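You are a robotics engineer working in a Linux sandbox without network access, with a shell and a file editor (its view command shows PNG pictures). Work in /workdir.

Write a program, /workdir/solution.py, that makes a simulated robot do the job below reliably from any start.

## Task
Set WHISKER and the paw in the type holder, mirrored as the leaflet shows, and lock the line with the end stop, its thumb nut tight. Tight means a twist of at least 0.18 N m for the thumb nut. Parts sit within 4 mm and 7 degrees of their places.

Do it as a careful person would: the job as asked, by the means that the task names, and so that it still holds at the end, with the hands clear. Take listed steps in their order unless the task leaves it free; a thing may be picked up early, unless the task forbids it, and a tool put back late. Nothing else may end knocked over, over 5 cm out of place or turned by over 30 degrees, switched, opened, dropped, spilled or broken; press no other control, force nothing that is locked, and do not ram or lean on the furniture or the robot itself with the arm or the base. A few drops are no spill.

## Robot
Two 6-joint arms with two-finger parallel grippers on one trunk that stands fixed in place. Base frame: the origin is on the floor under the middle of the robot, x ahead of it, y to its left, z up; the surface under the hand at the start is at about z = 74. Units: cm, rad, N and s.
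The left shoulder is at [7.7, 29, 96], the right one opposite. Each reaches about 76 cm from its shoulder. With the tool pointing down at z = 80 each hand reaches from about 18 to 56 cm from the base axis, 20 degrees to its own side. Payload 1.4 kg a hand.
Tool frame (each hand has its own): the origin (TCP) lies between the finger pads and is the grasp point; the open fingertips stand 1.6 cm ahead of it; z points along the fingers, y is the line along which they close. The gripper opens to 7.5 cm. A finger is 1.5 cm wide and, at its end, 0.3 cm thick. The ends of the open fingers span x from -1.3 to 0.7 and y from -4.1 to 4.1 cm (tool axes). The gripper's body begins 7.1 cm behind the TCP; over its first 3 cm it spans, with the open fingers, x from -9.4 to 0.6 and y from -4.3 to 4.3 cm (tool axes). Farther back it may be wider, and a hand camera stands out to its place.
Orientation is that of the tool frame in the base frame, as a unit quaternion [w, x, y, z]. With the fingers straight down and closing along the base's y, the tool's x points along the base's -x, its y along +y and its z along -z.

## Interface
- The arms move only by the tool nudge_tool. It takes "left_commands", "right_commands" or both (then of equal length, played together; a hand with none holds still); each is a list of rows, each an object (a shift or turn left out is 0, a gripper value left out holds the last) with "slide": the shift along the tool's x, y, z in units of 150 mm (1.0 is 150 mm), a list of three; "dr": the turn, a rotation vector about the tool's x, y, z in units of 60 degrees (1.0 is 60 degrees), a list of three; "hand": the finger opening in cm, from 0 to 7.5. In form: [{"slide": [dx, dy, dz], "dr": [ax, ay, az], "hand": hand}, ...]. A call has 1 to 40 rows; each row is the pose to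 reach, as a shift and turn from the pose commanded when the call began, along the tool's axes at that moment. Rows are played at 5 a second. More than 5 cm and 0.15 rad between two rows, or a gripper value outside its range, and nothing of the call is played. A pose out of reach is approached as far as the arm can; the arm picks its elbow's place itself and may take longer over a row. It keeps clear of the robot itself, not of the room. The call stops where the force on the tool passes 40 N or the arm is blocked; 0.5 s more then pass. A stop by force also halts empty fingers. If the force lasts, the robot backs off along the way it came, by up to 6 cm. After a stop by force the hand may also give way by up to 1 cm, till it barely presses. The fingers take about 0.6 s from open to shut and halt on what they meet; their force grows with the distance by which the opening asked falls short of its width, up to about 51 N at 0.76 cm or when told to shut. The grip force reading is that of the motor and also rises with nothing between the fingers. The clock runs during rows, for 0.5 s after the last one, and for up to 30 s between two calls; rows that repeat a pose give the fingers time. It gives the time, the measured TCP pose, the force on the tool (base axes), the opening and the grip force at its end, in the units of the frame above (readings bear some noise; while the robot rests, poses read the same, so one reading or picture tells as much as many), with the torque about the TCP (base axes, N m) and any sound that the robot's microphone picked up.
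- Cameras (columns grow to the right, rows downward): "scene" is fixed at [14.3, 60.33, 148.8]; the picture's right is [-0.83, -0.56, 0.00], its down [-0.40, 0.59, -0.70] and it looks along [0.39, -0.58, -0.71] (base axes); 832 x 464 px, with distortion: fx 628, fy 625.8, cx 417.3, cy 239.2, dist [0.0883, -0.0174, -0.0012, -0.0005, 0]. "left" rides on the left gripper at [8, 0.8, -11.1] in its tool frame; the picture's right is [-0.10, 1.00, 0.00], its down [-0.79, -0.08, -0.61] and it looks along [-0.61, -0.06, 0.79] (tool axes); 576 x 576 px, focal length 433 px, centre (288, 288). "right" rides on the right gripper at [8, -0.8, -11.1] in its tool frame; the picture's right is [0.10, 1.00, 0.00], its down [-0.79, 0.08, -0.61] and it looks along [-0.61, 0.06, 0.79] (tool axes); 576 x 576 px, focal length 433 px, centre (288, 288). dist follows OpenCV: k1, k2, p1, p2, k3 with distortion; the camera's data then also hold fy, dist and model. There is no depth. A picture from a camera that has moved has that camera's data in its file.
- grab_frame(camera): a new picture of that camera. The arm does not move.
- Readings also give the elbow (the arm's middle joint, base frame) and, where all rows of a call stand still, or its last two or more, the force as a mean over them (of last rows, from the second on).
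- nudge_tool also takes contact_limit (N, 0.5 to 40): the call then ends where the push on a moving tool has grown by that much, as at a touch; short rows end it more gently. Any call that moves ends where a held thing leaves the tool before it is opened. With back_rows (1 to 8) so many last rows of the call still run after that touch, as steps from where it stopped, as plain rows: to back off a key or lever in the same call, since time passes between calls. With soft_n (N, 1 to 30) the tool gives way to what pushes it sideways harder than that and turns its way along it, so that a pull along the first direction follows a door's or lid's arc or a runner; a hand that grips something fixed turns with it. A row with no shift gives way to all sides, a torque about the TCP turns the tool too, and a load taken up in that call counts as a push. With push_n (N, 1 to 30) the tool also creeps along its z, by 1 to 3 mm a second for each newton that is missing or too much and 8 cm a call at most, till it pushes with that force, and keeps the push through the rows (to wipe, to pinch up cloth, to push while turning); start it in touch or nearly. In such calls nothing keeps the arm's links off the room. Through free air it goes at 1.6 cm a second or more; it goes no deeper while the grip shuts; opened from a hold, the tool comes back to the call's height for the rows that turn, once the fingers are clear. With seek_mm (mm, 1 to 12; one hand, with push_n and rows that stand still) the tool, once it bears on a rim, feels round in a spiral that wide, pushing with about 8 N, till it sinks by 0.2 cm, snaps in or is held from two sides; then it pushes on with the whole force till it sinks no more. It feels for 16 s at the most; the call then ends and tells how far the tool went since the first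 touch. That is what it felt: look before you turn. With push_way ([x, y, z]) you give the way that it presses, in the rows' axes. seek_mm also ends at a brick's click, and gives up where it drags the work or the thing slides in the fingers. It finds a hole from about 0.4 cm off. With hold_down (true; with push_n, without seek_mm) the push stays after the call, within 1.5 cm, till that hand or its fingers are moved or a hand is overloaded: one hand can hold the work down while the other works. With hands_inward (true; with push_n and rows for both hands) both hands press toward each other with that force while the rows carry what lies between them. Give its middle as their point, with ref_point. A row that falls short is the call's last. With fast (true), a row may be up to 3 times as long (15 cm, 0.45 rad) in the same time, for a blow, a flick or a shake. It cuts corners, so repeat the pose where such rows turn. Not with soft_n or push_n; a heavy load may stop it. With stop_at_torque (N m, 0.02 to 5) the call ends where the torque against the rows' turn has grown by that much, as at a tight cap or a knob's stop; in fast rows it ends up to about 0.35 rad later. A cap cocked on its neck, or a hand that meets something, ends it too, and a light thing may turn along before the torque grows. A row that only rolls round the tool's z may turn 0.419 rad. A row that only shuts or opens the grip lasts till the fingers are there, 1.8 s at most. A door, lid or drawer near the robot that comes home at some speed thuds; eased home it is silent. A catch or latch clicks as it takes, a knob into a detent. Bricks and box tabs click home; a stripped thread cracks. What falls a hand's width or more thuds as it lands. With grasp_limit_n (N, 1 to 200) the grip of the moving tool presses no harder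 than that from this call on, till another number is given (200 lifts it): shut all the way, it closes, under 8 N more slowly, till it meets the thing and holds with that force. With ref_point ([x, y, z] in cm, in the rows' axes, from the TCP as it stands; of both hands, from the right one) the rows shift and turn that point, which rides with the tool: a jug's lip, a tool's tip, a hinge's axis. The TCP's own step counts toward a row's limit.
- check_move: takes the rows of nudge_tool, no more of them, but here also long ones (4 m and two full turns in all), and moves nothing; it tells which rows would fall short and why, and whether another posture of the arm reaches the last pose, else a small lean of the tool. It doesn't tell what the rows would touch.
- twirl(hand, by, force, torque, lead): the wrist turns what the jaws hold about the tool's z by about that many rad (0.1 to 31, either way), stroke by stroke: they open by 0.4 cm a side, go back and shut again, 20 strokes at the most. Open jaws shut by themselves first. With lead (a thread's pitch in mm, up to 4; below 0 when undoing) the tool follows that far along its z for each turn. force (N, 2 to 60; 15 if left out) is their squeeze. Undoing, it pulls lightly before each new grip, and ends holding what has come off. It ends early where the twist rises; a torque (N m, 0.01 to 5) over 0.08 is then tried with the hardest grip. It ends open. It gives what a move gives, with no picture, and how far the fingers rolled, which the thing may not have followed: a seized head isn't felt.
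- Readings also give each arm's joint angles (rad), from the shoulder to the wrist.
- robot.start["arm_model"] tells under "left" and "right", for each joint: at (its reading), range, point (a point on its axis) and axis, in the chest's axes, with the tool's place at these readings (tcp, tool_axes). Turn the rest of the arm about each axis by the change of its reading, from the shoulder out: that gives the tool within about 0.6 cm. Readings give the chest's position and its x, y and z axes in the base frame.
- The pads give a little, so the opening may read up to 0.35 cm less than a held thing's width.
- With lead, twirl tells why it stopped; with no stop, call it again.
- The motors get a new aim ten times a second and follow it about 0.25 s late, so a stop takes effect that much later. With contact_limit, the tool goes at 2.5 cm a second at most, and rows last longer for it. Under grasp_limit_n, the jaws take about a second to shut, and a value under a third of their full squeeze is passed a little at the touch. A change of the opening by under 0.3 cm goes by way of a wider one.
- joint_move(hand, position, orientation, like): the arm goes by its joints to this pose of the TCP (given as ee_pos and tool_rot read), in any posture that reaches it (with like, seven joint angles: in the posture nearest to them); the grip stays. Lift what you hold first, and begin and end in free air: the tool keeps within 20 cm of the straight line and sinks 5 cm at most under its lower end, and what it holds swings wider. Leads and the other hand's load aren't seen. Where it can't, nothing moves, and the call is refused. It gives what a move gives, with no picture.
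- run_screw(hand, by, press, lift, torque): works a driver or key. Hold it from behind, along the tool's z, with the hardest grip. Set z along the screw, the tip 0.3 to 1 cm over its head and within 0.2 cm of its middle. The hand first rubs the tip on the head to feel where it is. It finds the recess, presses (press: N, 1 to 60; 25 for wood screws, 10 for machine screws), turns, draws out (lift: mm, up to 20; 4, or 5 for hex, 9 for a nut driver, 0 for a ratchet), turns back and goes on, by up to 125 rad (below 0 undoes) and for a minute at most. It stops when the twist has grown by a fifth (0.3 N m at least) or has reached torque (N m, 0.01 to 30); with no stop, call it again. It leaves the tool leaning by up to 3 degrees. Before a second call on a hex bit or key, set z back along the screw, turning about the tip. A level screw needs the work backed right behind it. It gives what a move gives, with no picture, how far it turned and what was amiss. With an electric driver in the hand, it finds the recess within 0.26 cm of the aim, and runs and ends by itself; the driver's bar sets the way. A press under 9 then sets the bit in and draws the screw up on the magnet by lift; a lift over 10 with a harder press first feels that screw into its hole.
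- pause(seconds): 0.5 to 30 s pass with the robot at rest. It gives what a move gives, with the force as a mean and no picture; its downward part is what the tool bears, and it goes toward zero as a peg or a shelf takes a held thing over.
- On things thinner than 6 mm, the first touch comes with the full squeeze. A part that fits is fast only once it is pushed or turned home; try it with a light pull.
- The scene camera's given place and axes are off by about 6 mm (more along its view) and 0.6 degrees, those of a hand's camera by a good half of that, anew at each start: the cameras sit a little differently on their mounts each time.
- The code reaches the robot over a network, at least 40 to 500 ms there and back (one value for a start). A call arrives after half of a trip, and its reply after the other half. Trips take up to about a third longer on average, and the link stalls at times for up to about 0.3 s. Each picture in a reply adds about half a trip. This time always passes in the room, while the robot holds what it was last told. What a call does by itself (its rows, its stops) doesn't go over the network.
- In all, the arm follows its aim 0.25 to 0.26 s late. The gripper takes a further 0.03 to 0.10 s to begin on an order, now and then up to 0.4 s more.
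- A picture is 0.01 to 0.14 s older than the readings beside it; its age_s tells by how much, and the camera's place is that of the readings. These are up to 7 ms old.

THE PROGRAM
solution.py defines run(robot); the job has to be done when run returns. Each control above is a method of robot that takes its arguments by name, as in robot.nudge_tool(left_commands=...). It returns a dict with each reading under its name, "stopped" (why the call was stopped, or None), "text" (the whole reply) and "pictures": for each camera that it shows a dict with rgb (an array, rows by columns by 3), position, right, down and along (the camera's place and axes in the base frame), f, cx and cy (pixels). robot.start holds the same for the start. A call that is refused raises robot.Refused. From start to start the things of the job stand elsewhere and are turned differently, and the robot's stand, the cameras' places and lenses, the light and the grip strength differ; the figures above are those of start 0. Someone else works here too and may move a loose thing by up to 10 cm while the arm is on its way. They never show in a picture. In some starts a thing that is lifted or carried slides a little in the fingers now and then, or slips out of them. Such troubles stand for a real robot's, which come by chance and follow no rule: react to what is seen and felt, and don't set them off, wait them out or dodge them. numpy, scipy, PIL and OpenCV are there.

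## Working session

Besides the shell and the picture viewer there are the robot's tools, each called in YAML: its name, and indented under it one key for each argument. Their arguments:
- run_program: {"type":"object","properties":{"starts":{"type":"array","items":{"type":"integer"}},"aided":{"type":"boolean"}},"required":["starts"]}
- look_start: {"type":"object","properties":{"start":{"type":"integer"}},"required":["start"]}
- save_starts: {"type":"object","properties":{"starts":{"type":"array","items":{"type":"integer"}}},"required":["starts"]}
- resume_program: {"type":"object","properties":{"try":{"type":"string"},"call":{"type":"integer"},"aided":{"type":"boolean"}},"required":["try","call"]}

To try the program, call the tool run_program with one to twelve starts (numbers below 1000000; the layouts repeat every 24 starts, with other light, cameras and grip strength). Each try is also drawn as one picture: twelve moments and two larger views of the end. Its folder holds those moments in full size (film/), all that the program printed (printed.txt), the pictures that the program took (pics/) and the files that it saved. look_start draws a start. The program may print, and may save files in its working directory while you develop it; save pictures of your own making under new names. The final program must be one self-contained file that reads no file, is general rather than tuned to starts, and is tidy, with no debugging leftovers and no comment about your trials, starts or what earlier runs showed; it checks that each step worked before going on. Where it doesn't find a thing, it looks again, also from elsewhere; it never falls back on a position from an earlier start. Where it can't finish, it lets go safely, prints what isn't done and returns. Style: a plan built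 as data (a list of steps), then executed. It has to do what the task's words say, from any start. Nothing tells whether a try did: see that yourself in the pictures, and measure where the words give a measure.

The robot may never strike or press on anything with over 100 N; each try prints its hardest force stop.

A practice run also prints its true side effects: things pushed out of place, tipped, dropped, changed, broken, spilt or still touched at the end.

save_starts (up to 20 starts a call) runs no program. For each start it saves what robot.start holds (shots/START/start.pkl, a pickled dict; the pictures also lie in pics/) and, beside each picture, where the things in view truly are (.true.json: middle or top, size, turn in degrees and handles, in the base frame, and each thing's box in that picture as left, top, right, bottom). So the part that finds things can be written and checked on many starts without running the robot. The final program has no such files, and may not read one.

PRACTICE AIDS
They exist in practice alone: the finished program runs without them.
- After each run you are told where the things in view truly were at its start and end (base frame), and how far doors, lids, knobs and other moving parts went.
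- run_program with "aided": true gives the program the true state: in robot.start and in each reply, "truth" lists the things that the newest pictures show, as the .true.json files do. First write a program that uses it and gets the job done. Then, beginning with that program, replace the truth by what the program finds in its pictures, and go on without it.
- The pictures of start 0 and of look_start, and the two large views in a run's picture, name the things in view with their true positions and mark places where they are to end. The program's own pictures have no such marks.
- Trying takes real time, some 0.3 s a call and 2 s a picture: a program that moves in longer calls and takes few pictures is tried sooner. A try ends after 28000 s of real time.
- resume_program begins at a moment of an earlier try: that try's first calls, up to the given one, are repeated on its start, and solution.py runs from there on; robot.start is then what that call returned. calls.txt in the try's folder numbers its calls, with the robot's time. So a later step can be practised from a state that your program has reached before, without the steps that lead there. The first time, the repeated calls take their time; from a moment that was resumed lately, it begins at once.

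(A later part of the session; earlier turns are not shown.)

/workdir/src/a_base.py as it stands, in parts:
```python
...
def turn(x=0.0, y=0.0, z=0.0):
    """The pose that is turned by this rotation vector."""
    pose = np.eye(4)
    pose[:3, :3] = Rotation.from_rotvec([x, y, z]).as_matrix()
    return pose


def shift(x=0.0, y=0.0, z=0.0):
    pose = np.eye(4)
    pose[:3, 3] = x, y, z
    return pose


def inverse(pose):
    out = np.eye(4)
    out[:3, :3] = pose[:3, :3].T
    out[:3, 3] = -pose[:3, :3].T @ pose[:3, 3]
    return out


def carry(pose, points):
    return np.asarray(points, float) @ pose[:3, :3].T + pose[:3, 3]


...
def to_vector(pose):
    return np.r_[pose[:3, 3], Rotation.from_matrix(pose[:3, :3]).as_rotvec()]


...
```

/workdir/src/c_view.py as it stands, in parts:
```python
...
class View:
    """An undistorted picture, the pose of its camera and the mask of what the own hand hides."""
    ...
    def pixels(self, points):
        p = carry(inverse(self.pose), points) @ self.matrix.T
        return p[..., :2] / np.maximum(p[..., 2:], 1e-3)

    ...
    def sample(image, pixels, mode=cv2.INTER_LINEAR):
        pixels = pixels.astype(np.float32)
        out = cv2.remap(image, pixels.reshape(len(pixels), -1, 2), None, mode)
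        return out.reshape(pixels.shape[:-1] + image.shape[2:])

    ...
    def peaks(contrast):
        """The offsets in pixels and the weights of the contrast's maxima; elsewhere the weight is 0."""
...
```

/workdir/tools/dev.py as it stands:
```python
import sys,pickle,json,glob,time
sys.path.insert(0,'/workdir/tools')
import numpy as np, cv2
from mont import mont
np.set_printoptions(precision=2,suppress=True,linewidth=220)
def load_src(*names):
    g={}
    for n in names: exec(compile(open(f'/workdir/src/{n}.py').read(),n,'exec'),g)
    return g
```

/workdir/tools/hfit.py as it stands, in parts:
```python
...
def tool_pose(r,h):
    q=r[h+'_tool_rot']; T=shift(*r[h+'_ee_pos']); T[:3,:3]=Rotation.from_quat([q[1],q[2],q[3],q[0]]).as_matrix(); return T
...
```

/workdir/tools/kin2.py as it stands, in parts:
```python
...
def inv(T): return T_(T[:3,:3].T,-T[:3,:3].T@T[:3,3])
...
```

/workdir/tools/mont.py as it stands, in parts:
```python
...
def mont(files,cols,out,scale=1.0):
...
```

View /workdir/view/a.png

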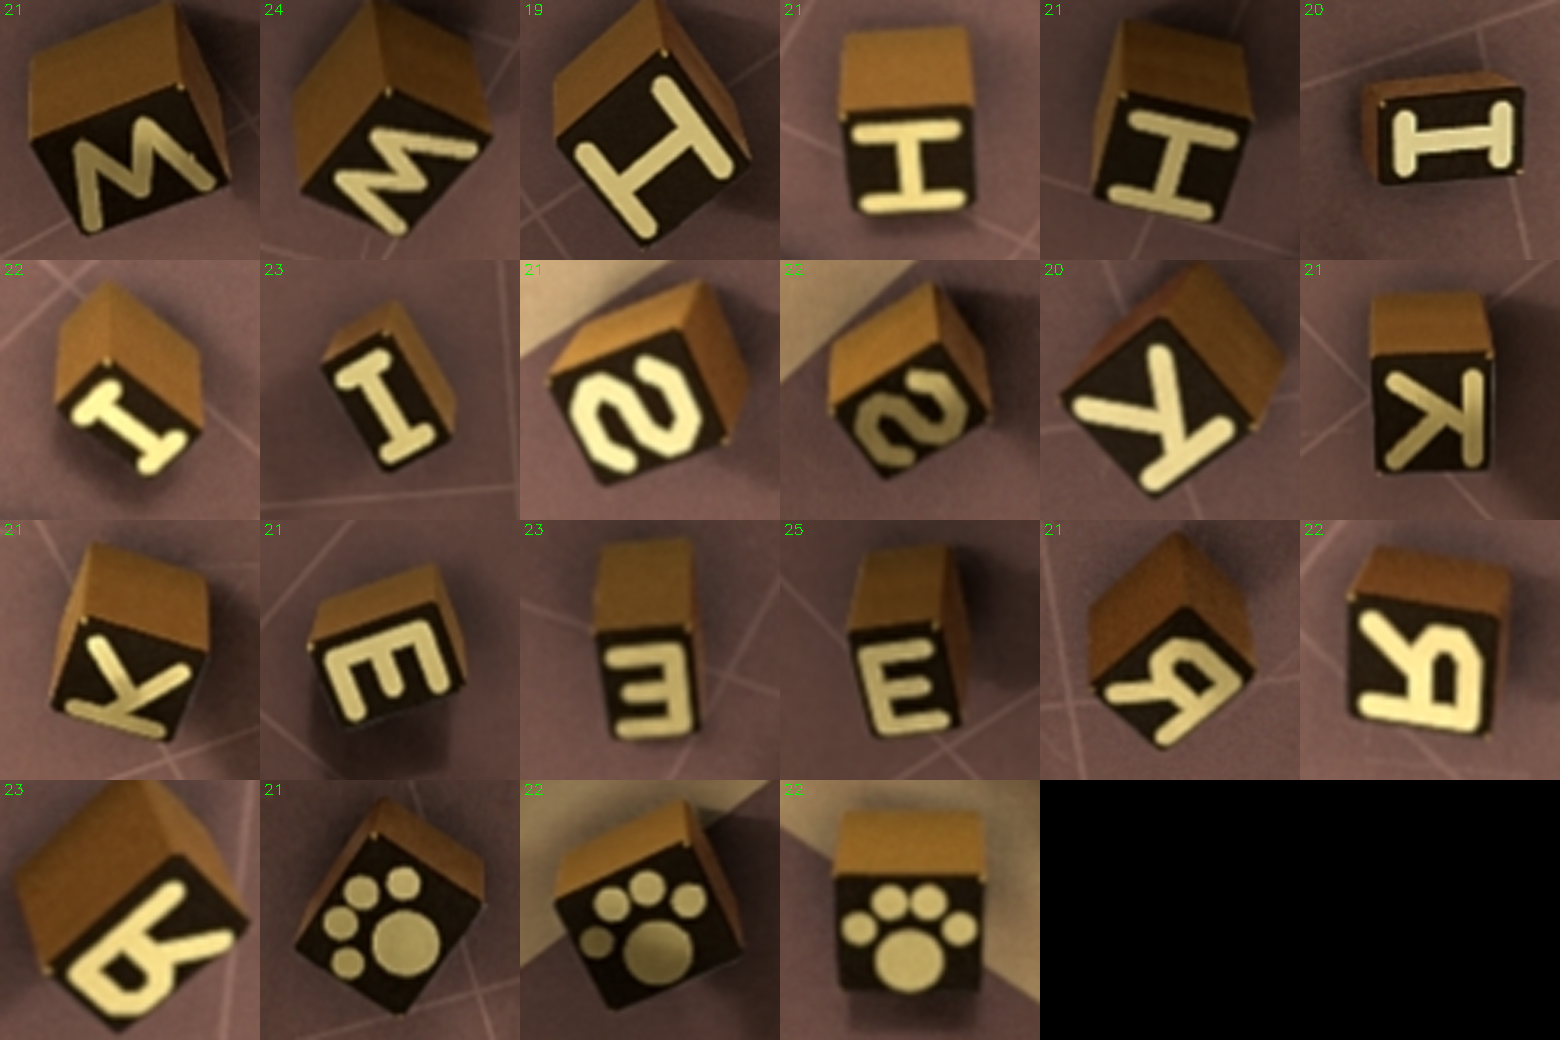

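```bash
cd /workdir && cat > tools/gfit.py <<'E'
from hfit import *
K=pickle.load(open('/tmp/pfit.pkl','rb'))
WID=dict(w=2.2,h=1.7,i=1.1,s=1.4,k=1.6,e=1.3,r=1.5,paw=2.0)
G=dict(w=[[(-.83,.63),(-.42,-.63),(0,.35),(.42,-.63),(.83,.63)]],
 h=[[(-.58,.63),(-.58,-.63)],[(.58,.63),(.58,-.63)],[(-.58,0),(.58,0)]],
 i=[[(-.28,.63),(.28,.63)],[(-.28,-.63),(.28,-.63)],[(0,.6),(0,-.6)]],
 s=[[(-.42,.38),(-.2,.62),(.2,.62),(.42,.4),(.42,.2),(.2,0),(-.2,0),(-.42,-.2),(-.42,-.4),(-.2,-.62),(.2,-.62),(.42,-.38)]],
 k=[[(.53,.63),(.53,-.63)],[(.53,-.15),(-.5,.6)],[(.17,.1),(-.55,-.62)]],
 e=[[(-.38,.63),(.38,.63),(.38,-.63),(-.38,-.63)],[(.38,0),(-.22,0)]],
 r=[[(.48,-.63),(.48,.63),(-.24,.63),(-.48,.42),(-.48,.2),(-.24,0),(.48,0)],[(0,0),(-.48,-.63)]],
 paw=[[(0,-.37)],[(.27,.52)],[(-.27,.52)],[(.69,.13)],[(-.69,.13)]])
def segd(P,a,b):
    d=b-a; t=np.clip(((P-a)@d)/max(d@d,1e-9),0,1); return np.linalg.norm(P-a-t[...,None]*d,axis=-1)
def polyd(P,V):
    V=V[ConvexHull(V).vertices]; E=np.roll(V,-1,0)-V; N=np.c_[E[:,1],-E[:,0]]/np.linalg.norm(E,axis=1)[:,None]
    return (P@N.T-(V*N).sum(1)).max(-1)
from scipy.special import erf
cov=lambda d,s:0.5-0.5*erf(d/s/1.414)
for name in WID:
    X=sorted([(np.linalg.norm(c[:3,3]-p[:3,3]),s,c,p) for k,s,n,c,p in K if n==f'brass {name} type'],key=lambda x:x[0])[:6]
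    W=[]
    for d,s,c,p in X:
        v=View(s['pic'],c); u=v.pixels(carry(p,[[0,0,1.3]]))[0].round().astype(int); r=int(433/d*2)
        P=np.dstack(np.meshgrid(np.arange(max(0,u[0]-r),min(576,u[0]+r)),np.arange(max(0,u[1]-r),min(576,u[1]+r))))
        w=WID[name]/2; keep=polyd(P,v.pixels(carry(p,box((-w,w),(-.9,.9),(0,2.3)))))<4; P=P[keep]
        W.append((v,p,P.astype(float),v.rgb[P[:,1],P[:,0]],d))
    g0=np.concatenate([np.ravel(l) for l in G[name]]); ng=len(g0)
    def f(x):
        hf,rad,rad2,dw,dd=x[:5]; g=x[5:5+ng].reshape(-1,2); out=[]
        for i,(v,p,P,I,d) in enumerate(W):
            y=x[5+ng+5*i:10+ng+5*i]; T=p@shift(*y[:3])@turn(z=y[3]); sg=y[4]; w=WID[name]/2+dw; e=.9+dd
            C=inverse(T)@v.pose; R=np.c_[P,np.ones(len(P))]@np.linalg.inv(v.matrix).T@C[:3,:3].T
            Q=(C[:3,3]+R*((2.3-C[2,3])/R[:,2:]))[:,:2]; k=0; ds=[]
            for l in G[name]:
                L=g[k:k+len(l)]; k+=len(l)
                if len(l)==1: ds.append(np.linalg.norm(Q-L[0],axis=1)-(rad2 if k==1 else rad))
                for a,b in zip(L,L[1:]): ds.append(segd(Q,a,b)-rad)
            a=cov(np.min(ds,0)*433/d*.9,sg); top=cov(polyd(P,v.pixels(carry(T,box((-w,w),(-e,e),(hf,))))),sg); al=cov(polyd(P,v.pixels(carry(T,box((-w,w),(-e,e),(0,hf))))),sg)
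            n=(P-P.mean(0))/30; bg=(1-a)*(1-al); sd=(1-a)*(al-top)
            A=np.c_[a,a[:,None]*n,(1-a)*top,sd,sd[:,None]*n,bg,bg[:,None]*n,bg[:,None]*n*n]
            out.append((A@np.linalg.lstsq(A,I,rcond=None)[0]-I).ravel()/8); out.append(y[:4]/[.3,.3,.3,.05])
        return np.concatenate(out+[(x[5:5+ng]-g0)/0.02,x[3:5]/0.002,[(rad2-.46)/.1]])
    x0=np.r_[2.25,.23 if name=='paw' else .135,.46,0,0,g0,np.tile([0,0,0,0,.8],len(W))]
    o=least_squares(f,x0,loss='soft_l1',max_nfev=12,x_scale=0.05); x=o.x
    print(name,len(W),'rms %.2f'%o.fun.std(),np.round(x[:5],3).tolist(),'\n   ',np.round(x[5:5+ng].reshape(-1,2),2).tolist(),'\n   ',x[5+ng:].reshape(-1,5).mean(0),flush=True)
E
cd tools && cd .. && time PYTHONPATH=tools python3 tools/gfit.py
```

```text
Traceback (most recent call last):
  File "/workdir/tools/gfit.py", line 1, in <module>
    from hfit import *
  File "/workdir/tools/hfit.py", line 1, in <module>
    from dev import *
  File "/workdir/tools/dev.py", line 3, in <module>
    import numpy as np, cv2
ModuleNotFoundError: No module named 'cv2'

real	0m0.133s
user	0m0.159s
sys	0m0.040s
```

```bash
cd /workdir && echo $PYTHONPATH; time python3 tools/gfit.py
```

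```text
w 2 rms 1.01 [2.111, 0.139, 0.46, -0.0, -0.013] 
    [[-0.83, 0.59], [-0.42, -0.58], [0.0, 0.33], [0.44, -0.58], [0.83, 0.59]] 
    [-0.13 -0.16  0.45 -0.01  0.44]
h 6 rms 1.07 [2.095, 0.143, 0.46, 0.011, 0.008] 
    [[-0.58, 0.6], [-0.58, -0.58], [0.59, 0.6], [0.59, -0.57], [-0.58, 0.01], [0.59, 0.01]] 
    [-0.02  0.02  0.05 -0.    0.51]
i 3 rms 1.21 [2.087, 0.142, 0.46, -0.004, -0.002] 
    [[-0.27, 0.59], [0.26, 0.58], [-0.28, -0.6], [0.26, -0.6], [-0.01, 0.59], [-0.0, -0.6]] 
    [-0.04 -0.09  0.08 -0.    0.54]
s 2 rms 1.35 [2.164, 0.148, 0.46, -0.007, 0.003] 
    [[-0.41, 0.36], [-0.23, 0.57], [0.24, 0.58], [0.44, 0.36], [0.44, 0.19], [0.25, 0.01], [-0.23, -0.06], [-0.41, -0.24], [-0.4, -0.42], [-0.21, -0.62], [0.25, -0.62], [0.45, -0.41]] 
    [ 0.03 -0.02  0.01 -0.01  0.64]
k 6 rms 1.08 [2.089, 0.142, 0.46, 0.007, 0.011] 
    [[0.54, 0.6], [0.54, -0.59], [0.53, -0.15], [-0.49, 0.6], [0.16, 0.11], [-0.53, -0.59]] 
    [ 0.03 -0.    0.06  0.    0.48]
e 3 rms 1.02 [2.107, 0.146, 0.46, -0.002, 0.012] 
    [[-0.39, 0.6], [0.36, 0.61], [0.37, -0.59], [-0.39, -0.59], [0.35, 0.01], [-0.24, 0.01]] 
    [ 0.    0.03  0.07 -0.01  0.56]
r 6 rms 0.89 [2.098, 0.151, 0.46, 0.01, 0.014] 
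    [[0.49, -0.59], [0.49, 0.6], [-0.21, 0.6], [-0.43, 0.43], [-0.43, 0.17], [-0.21, -0.0], [0.48, 0.0], [0.0, -0.0], [-0.48, -0.59]] 
    [-0.03 -0.11 -0.07  0.01  0.57]
paw 4 rms 1.14 [2.113, 0.233, 0.463, 0.012, 0.002] 
    [[-0.0, -0.32], [0.25, 0.56], [-0.26, 0.56], [0.67, 0.17], [-0.68, 0.17]] 
    [-0.03  0.01  0.14 -0.    0.43]
real	0m48.246s
user	1m34.238s
sys	0m0.828s
```

```bash
cd /workdir && cat > tools/ffit.py <<'E'
from hfit import *
def fingers(p,w=3.75):
    zt,xa,xb,t0,z1,t1,x1,z2,x2,z3,t3,xc,z4,x4=p
    A=np.array([(xa,0,zt),(xa,t0,zt),(xb,0,zt),(xb,t0,zt),(x1,0,z1),(x1,t1,z1),(x2,0,z2),(x2,0.3,z2)])
    return [(A+[0,w,0])*[1,s,1] for s in(1,-1)]
S=[]
for k in range(24):
    d=pickle.load(open(f'shots/{k}/start.pkl','rb'))
    for h in HANDS:
        v=View(d['pictures'][h]); v.pose=inverse(tool_pose(d,h))@v.pose; S.append((k,h,v))
if __name__=='__main__':
    ims=[]
    for k,h,v in [S[i] for i in(0,7,20,39)]:
        g=(np.clip(v.rgb/160,0,1)**0.6*255).astype(np.uint8)[:,:,::-1]
        ims.append(cv2.resize(g[200:400,70:520],None,fx=2,fy=2,interpolation=cv2.INTER_CUBIC))
        print(k,h,to_vector(v.pose))
    mont(ims,2,'view/a.png')
E
python3 tools/ffit.py
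```

```text
0 left [  8.05   0.74 -11.13  -0.5   -0.55   1.6 ]
3 right [  8.05  -0.77 -11.04  -0.53  -0.49   1.41]
10 left [  8.02   0.81 -11.13  -0.5   -0.55   1.6 ]
19 right [  8.07  -0.82 -11.03  -0.53  -0.48   1.42]
```

View /workdir/view/a.png

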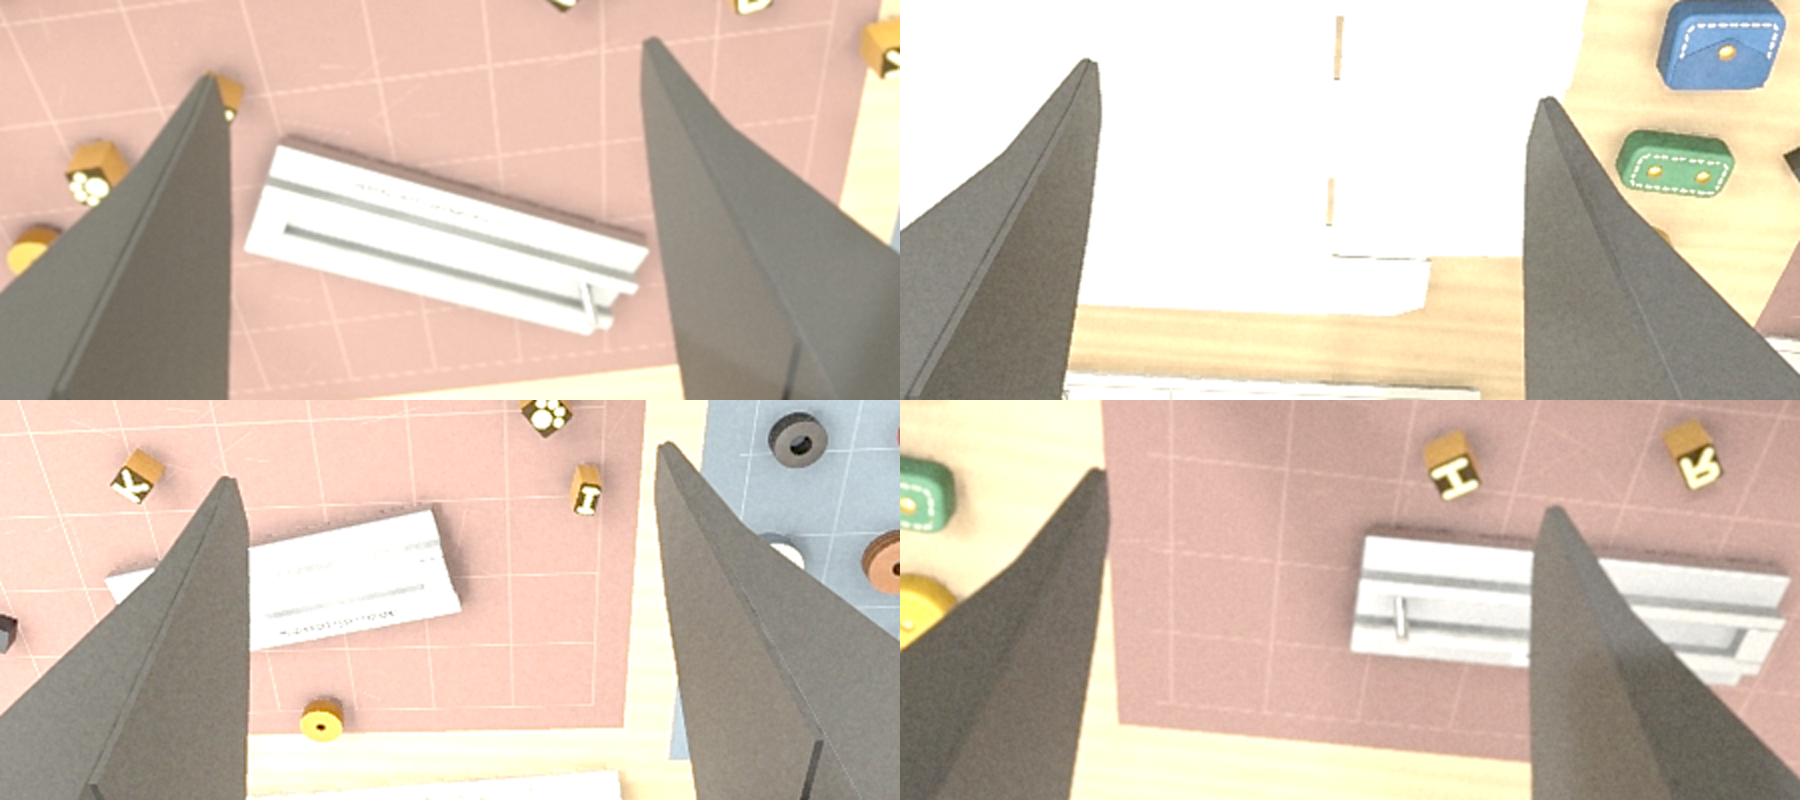

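```bash
cd /workdir && cat > tools/ffit.py <<'E'
from hfit import *
S=[]
for k in range(24):
    d=pickle.load(open(f'shots/{k}/start.pkl','rb'))
    for h in HANDS:
        v=View(d['pictures'][h]); v.pose=inverse(tool_pose(d,h))@v.pose; S.append((k,h,v,d[h+'_grip_width']/2))
def line(p):
    x0,x1,z1,x2,zt,t0,zk,tk,t3,yi=p
    return np.array([(x0,yi,-3.0),(x1,yi,z1),(x2,yi,zt),(0.6,yi,zt),(0.6,t0,zt),(0.62,tk,zk),(0.65,t3,-4.0)])
def pts(p,w=3.75):
    L=line(p); P=[];T=[]
    for s in(1,-1):
        Q=(L+[0,w,0])*[1,s,1]
        for (a,b),n in zip(zip(Q,Q[1:]),(20,8,6,3,16,20)):
            for k in range(n): P.append(a+(b-a)*(k+.5)/n); T.append(b-a)
    return np.array(P),np.array(T)
p=np.array([-3.7,-1.3,0.55,-0.42,1.55,0.22,-1.3,0.8,2.27,0.0]); ts=np.zeros((len(S),3))
for it,reach in enumerate((16,8,4,3,2,2)):
    P,T=pts(p); obs=[]
    for (k,h,v,w),t in zip(S,ts):
        u=v.pixels(P+t); a=v.pixels(P+t+0.01*T)-u; a/=np.linalg.norm(a,axis=1)[:,None]; n=a[:,::-1]*[1,-1]
        st=np.arange(-2*reach-1,2*reach+2)/2; tone=v.sample(v.tone,u[:,None]+st[:,None]*n[:,None])
        c=np.linalg.norm(tone[:,2:]-tone[:,:-2],axis=2); o,wt=View.peaks(c); b=(wt*c[:,1:-1]).argmax(1); r=np.arange(len(b))
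        obs.append((u+o[r,b][:,None]*n,n,wt[r,b]*(c[r,b+1]>0.15)))
    def f(x):
        P,_=pts(x[:10]); t=x[10:].reshape(-1,3)
        return np.concatenate([((v.pixels(P+tt)-m)*n).sum(1)*wt for (k,h,v,w),tt,(m,n,wt) in zip(S,t,obs)]+[t.ravel()/0.3,[x[9]/0.001,(x[4]-1.55)/0.01]])
    o=least_squares(f,np.r_[p,ts.ravel()],loss='cauchy',f_scale=max(0.5,reach/6),max_nfev=8,x_scale=0.1); p=o.x[:10]; ts=o.x[10:].reshape(-1,3)
    e=o.fun[:len(S)*len(P)].reshape(len(S),-1)
    print(np.round(p,3).tolist(),'med',np.median(np.abs(e)),ts[::2].mean(0),ts[1::2].mean(0),ts.std(0),flush=True)
print(np.median(e,0))
E
time python3 tools/ffit.py; python3 - <<'E'
import json
for s in range(24):
    T={}
    for c in ['scene','left','right']:
        for t in json.load(open(f'/workdir/shots/{s}/pics/000_{c}.true.json'))['things']: T[t['name']]=t
    print(s,[(n,T[n]['centre'][:2],T[n]['yaw']) for n in ('collar','black leather ring') if n in T],[(n,t['centre'],t['size']) for n,t in T.items() if t.get('foot_top_z',[0,0])[1]>78.5])
E
```

```text
[-3.79, -1.422, 0.599, -0.449, 1.542, 0.264, -1.219, 0.76, 1.877, 0.001] med 0.5391924113677342 [ 0.04 -0.01  0.  ] [-0.06  0.04 -0.  ] [0.29 0.22 0.26]
[-3.796, -1.456, 0.555, -0.464, 1.542, 0.261, -1.175, 0.735, 1.885, 0.002] med 0.3502613901263054 [ 0.05 -0.02 -0.  ] [-0.05  0.04  0.  ] [0.28 0.21 0.33]
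[-3.827, -1.485, 0.536, -0.482, 1.547, 0.262, -1.172, 0.733, 1.883, 0.006] med 0.30652660826770095 [ 0.05 -0.02 -0.  ] [-0.05  0.04  0.  ] [0.28 0.21 0.34]
[-3.862, -1.577, 0.442, -0.525, 1.55, 0.26, -1.172, 0.73, 1.88, 0.011] med 0.26831794700751843 [ 0.05 -0.02 -0.01] [-0.05  0.05  0.  ] [0.28 0.21 0.36]
[-3.862, -1.705, 0.274, -0.55, 1.552, 0.245, -1.168, 0.715, 1.866, 0.001] med 0.2501685106432073 [ 0.08 -0.02 -0.05] [-0.02  0.04 -0.03] [0.28 0.21 0.36]
[-3.867, -1.756, 0.228, -0.557, 1.562, 0.24, -1.159, 0.709, 1.864, -0.001] med 0.25398937718859693 [ 0.09 -0.01 -0.07] [-0.01  0.04 -0.06] [0.28 0.21 0.36]
[ 0.    0.07  0.17  0.08  0.13  0.11  0.   -0.    0.03  0.03  0.03 -0.07 -0.04 -0.04 -0.02 -0.01 -0.02 -0.09 -0.15 -0.09 -0.03 -0.02 -0.   -0.11 -0.12 -0.04 -0.09 -0.02 -0.25 -0.22 -0.22 -0.18 -0.33 -0.02  0.44  0.
  0.05  0.1  -0.07 -0.08 -0.02 -0.06 -0.02 -0.07 -0.03 -0.02 -0.02  0.03 -0.03  0.02 -0.01 -0.05 -0.17 -0.13  0.03  0.    0.   -0.02 -0.02 -0.02 -0.06 -0.05 -0.03  0.   -0.02 -0.01 -0.05  0.    0.   -0.05 -0.05 -0.04
  0.    0.    0.    0.   -0.38 -0.37 -0.36 -0.28 -0.21 -0.24 -0.21 -0.11 -0.01 -0.07 -0.1  -0.08 -0.07 -0.04 -0.    0.   -0.07 -0.03 -0.01  0.02 -0.08 -0.04  0.    0.   -0.06  0.11  0.18  0.23  0.12  0.3   0.19 -0.76
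 -0.3  -0.07 -0.14  0.04  0.02  0.02 -0.03  0.02  0.02 -0.    0.   -0.01 -0.05 -0.05 -0.08 -0.04 -0.06  0.08  0.09 -0.   -0.07 -0.06 -0.01 -0.02 -0.04 -0.05  0.01 -0.06 -0.03 -0.02  0.01 -0.03 -0.07  0.01 -0.03 -0.02
 -0.01  0.  ]
0 [('collar', [35.3, -22.8], 110.0)] []
1 [('collar', [35.3, -17.8], 110.0), ('black leather ring', [44.8, 44.0], -90.0)] []
2 [('collar', [30.3, -27.8], 110.0), ('black leather ring', [32.3, 40.5], -90.0)] []
3 [('collar', [30.3, -27.8], 110.0)] []
4 [] []
5 [('collar', [35.3, -12.8], 110.0), ('black leather ring', [37.3, 55.5], -90.0)] []
6 [('collar', [40.3, -12.8], 110.0)] []
7 [('collar', [35.3, -17.8], 110.0), ('black leather ring', [37.3, 50.5], -90.0)] []
8 [('black leather ring', [44.8, 44.0], -90.0)] []
9 [('collar', [45.3, -17.8], 110.0)] []
10 [] []
11 [('collar', [30.3, -27.8], 110.0), ('black leather ring', [32.3, 40.5], -90.0)] []
12 [('collar', [30.3, -22.8], 110.0), ('black leather ring', [39.8, 39.0], -90.0)] []
13 [('collar', [35.3, -12.8], 110.0)] []
14 [('collar', [40.3, -17.8], 110.0), ('black leather ring', [42.3, 50.5], -90.0)] []
15 [('collar', [40.3, -32.8], 110.0), ('black leather ring', [42.3, 35.5], -90.0)] []
16 [('collar', [30.3, -12.8], 110.0), ('black leather ring', [32.3, 55.5], -90.0)] []
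17 [('collar', [35.3, -17.8], 110.0), ('black leather ring', [37.3, 50.5], -90.0)] []
18 [('collar', [45.3, -17.8], 110.0), ('black leather ring', [47.3, 50.5], -90.0)] []
19 [('collar', [30.3, -27.8], 110.0), ('black leather ring', [39.8, 34.0], -90.0)] []
20 [('black leather ring', [42.3, 45.5], -90.0)] []
21 [('collar', [30.3, -27.8], 110.0), ('black leather ring', [39.8, 34.0], -90.0)] []
22 [('collar', [40.3, -27.8], 110.0), ('black leather ring', [42.3, 40.5], -90.0)] []
23 [('collar', [35.3, -12.8], 110.0), ('black leather ring', [44.8, 49.0], -90.0)] []
real	0m14.621s
user	0m20.444s
sys	0m0.641s
```

```bash
cd /workdir && python3 tools/calib0.py | grep -E "tool\+joints\+sag|joints\+sag"; cat runs/007_start21/calls.txt | head -12; python3 - <<'E'
import pickle
d=pickle.load(open('/workdir/runs/007_start21/data.pkl','rb'))
r=d['log'][-1]['r']; print(r['text']); print([k for k in r]); print(d['shots'][-1]['pic']['position'],d['shots'][-1]['pic']['right'])
E
```

```text
3 left tool+joints+sag  rms [2.24 1.06 1.37 0.59 0.21 0.59] [-0.15  0.03 -0.92] [-0.46  0.71 -1.35] [ 0.12 -0.8   1.62 -2.1   0.17  0.3 ] [0.37 0.3  0.24]
3 left joints+sag       rms [2.58 1.36 1.39 0.61 0.21 0.59] [-0.17  0.08 -0.29] [-0.47  0.67 -0.28] [ 0.12 -1.19  0.96 -1.06  0.18  1.36] [0.27 0.42 1.28]
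10 left tool+joints+sag  rms [2.36 1.25 1.65 0.59 0.44 0.55] [ 0.3  -0.1  -1.82] [-0.08  0.96 -0.61] [-1.54  7.42 -3.39  4.39 -2.16  0.21] [-3.43 -1.42  0.17]
10 left joints+sag       rms [2.25 1.55 1.6  0.62 0.44 0.54] [ 0.29 -0.03 -1.32] [-0.07  0.96  0.03] [-1.54  7.1  -4.    5.12 -2.16  0.62] [-3.5  -1.08  0.71]
19 left tool+joints+sag  rms [2.43 1.57 1.08 0.66 0.39 0.32] [ 0.49 -0.15  0.2 ] [-0.41  0.19 -1.52] [ 0.36 -5.41  1.61 -1.41 -0.41  0.46] [ 2.31  0.6  -0.88]
19 left joints+sag       rms [2.47 1.41 1.08 0.67 0.38 0.32] [ 0.39 -0.01  0.  ] [-0.35  0.2  -0.08] [ 0.37 -4.94  1.6  -1.7  -0.38  1.87] [ 2.12  0.73 -0.77]
1 1.7 s joint_move
2 3.1 s joint_move
3 6.7 s nudge_tool
4 11.1 s nudge_tool
5 11.2 s grab_frame
6 12.2 s nudge_tool
7 12.3 s grab_frame
8 13.1 s nudge_tool
9 13.2 s grab_frame
10 14.7 s nudge_tool
11 18.7 s nudge_tool
12 20.1 s nudge_tool
t: 406.1
left_ee_pos: [35.35, 6.28, 84.68]
left_tool_rot: [-0.003, -0.002, 1.0, 0.009]
left_wrist_force: [-1.2, 0.9, -2.3]
left_wrist_torque: [0.0, -0.11, 0.0]
left_grip_width: 0.0
left_gripper_force: 44.0
left_joint angles: [0.616, 0.642, 0.0, 1.511, 1.002, 1.581, 0.621]
left_elbow: [20.49, 19.71, 117.11]
right_ee_pos: [30.13, -48.01, 97.85]
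right_tool_rot: [0.002, 0.245, 0.969, 0.0]
right_wrist_force: [0.0, -0.3, -0.3]
right_wrist_torque: [0.0, -0.01, 0.03]
right_grip_width: 7.51
right_gripper_force: 0.1
right_joint angles: [-0.625, 0.274, 0.0, 1.517, 1.347, 1.569, -0.127]
right_elbow: [13.4, -35.39, 121.4]
left joints allow a turn about the tool's z of: [2.793, -1.396]
chest position: [-0.02, 0.01, 96.02]
chest axes: [[1.0, 0.0, 0.0], [0.0, 1.0, 0.0], [0.0, 0.0, 1.0]]
['stopped', 'text', 't', 'left_ee_pos', 'left_tool_rot', 'left_wrist_force', 'left_wrist_torque', 'left_grip_width', 'left_gripper_force', 'left_joint angles', 'left_elbow', 'right_ee_pos', 'right_tool_rot', 'right_wrist_force', 'right_wrist_torque', 'right_grip_width', 'right_gripper_force', 'right_joint angles', 'right_elbow', "left joints allow a turn about the tool's z of", 'chest position', 'chest axes', 'truth']
[27.28  6.86 96.  ] [0.0956 0.9953 0.0201]
```

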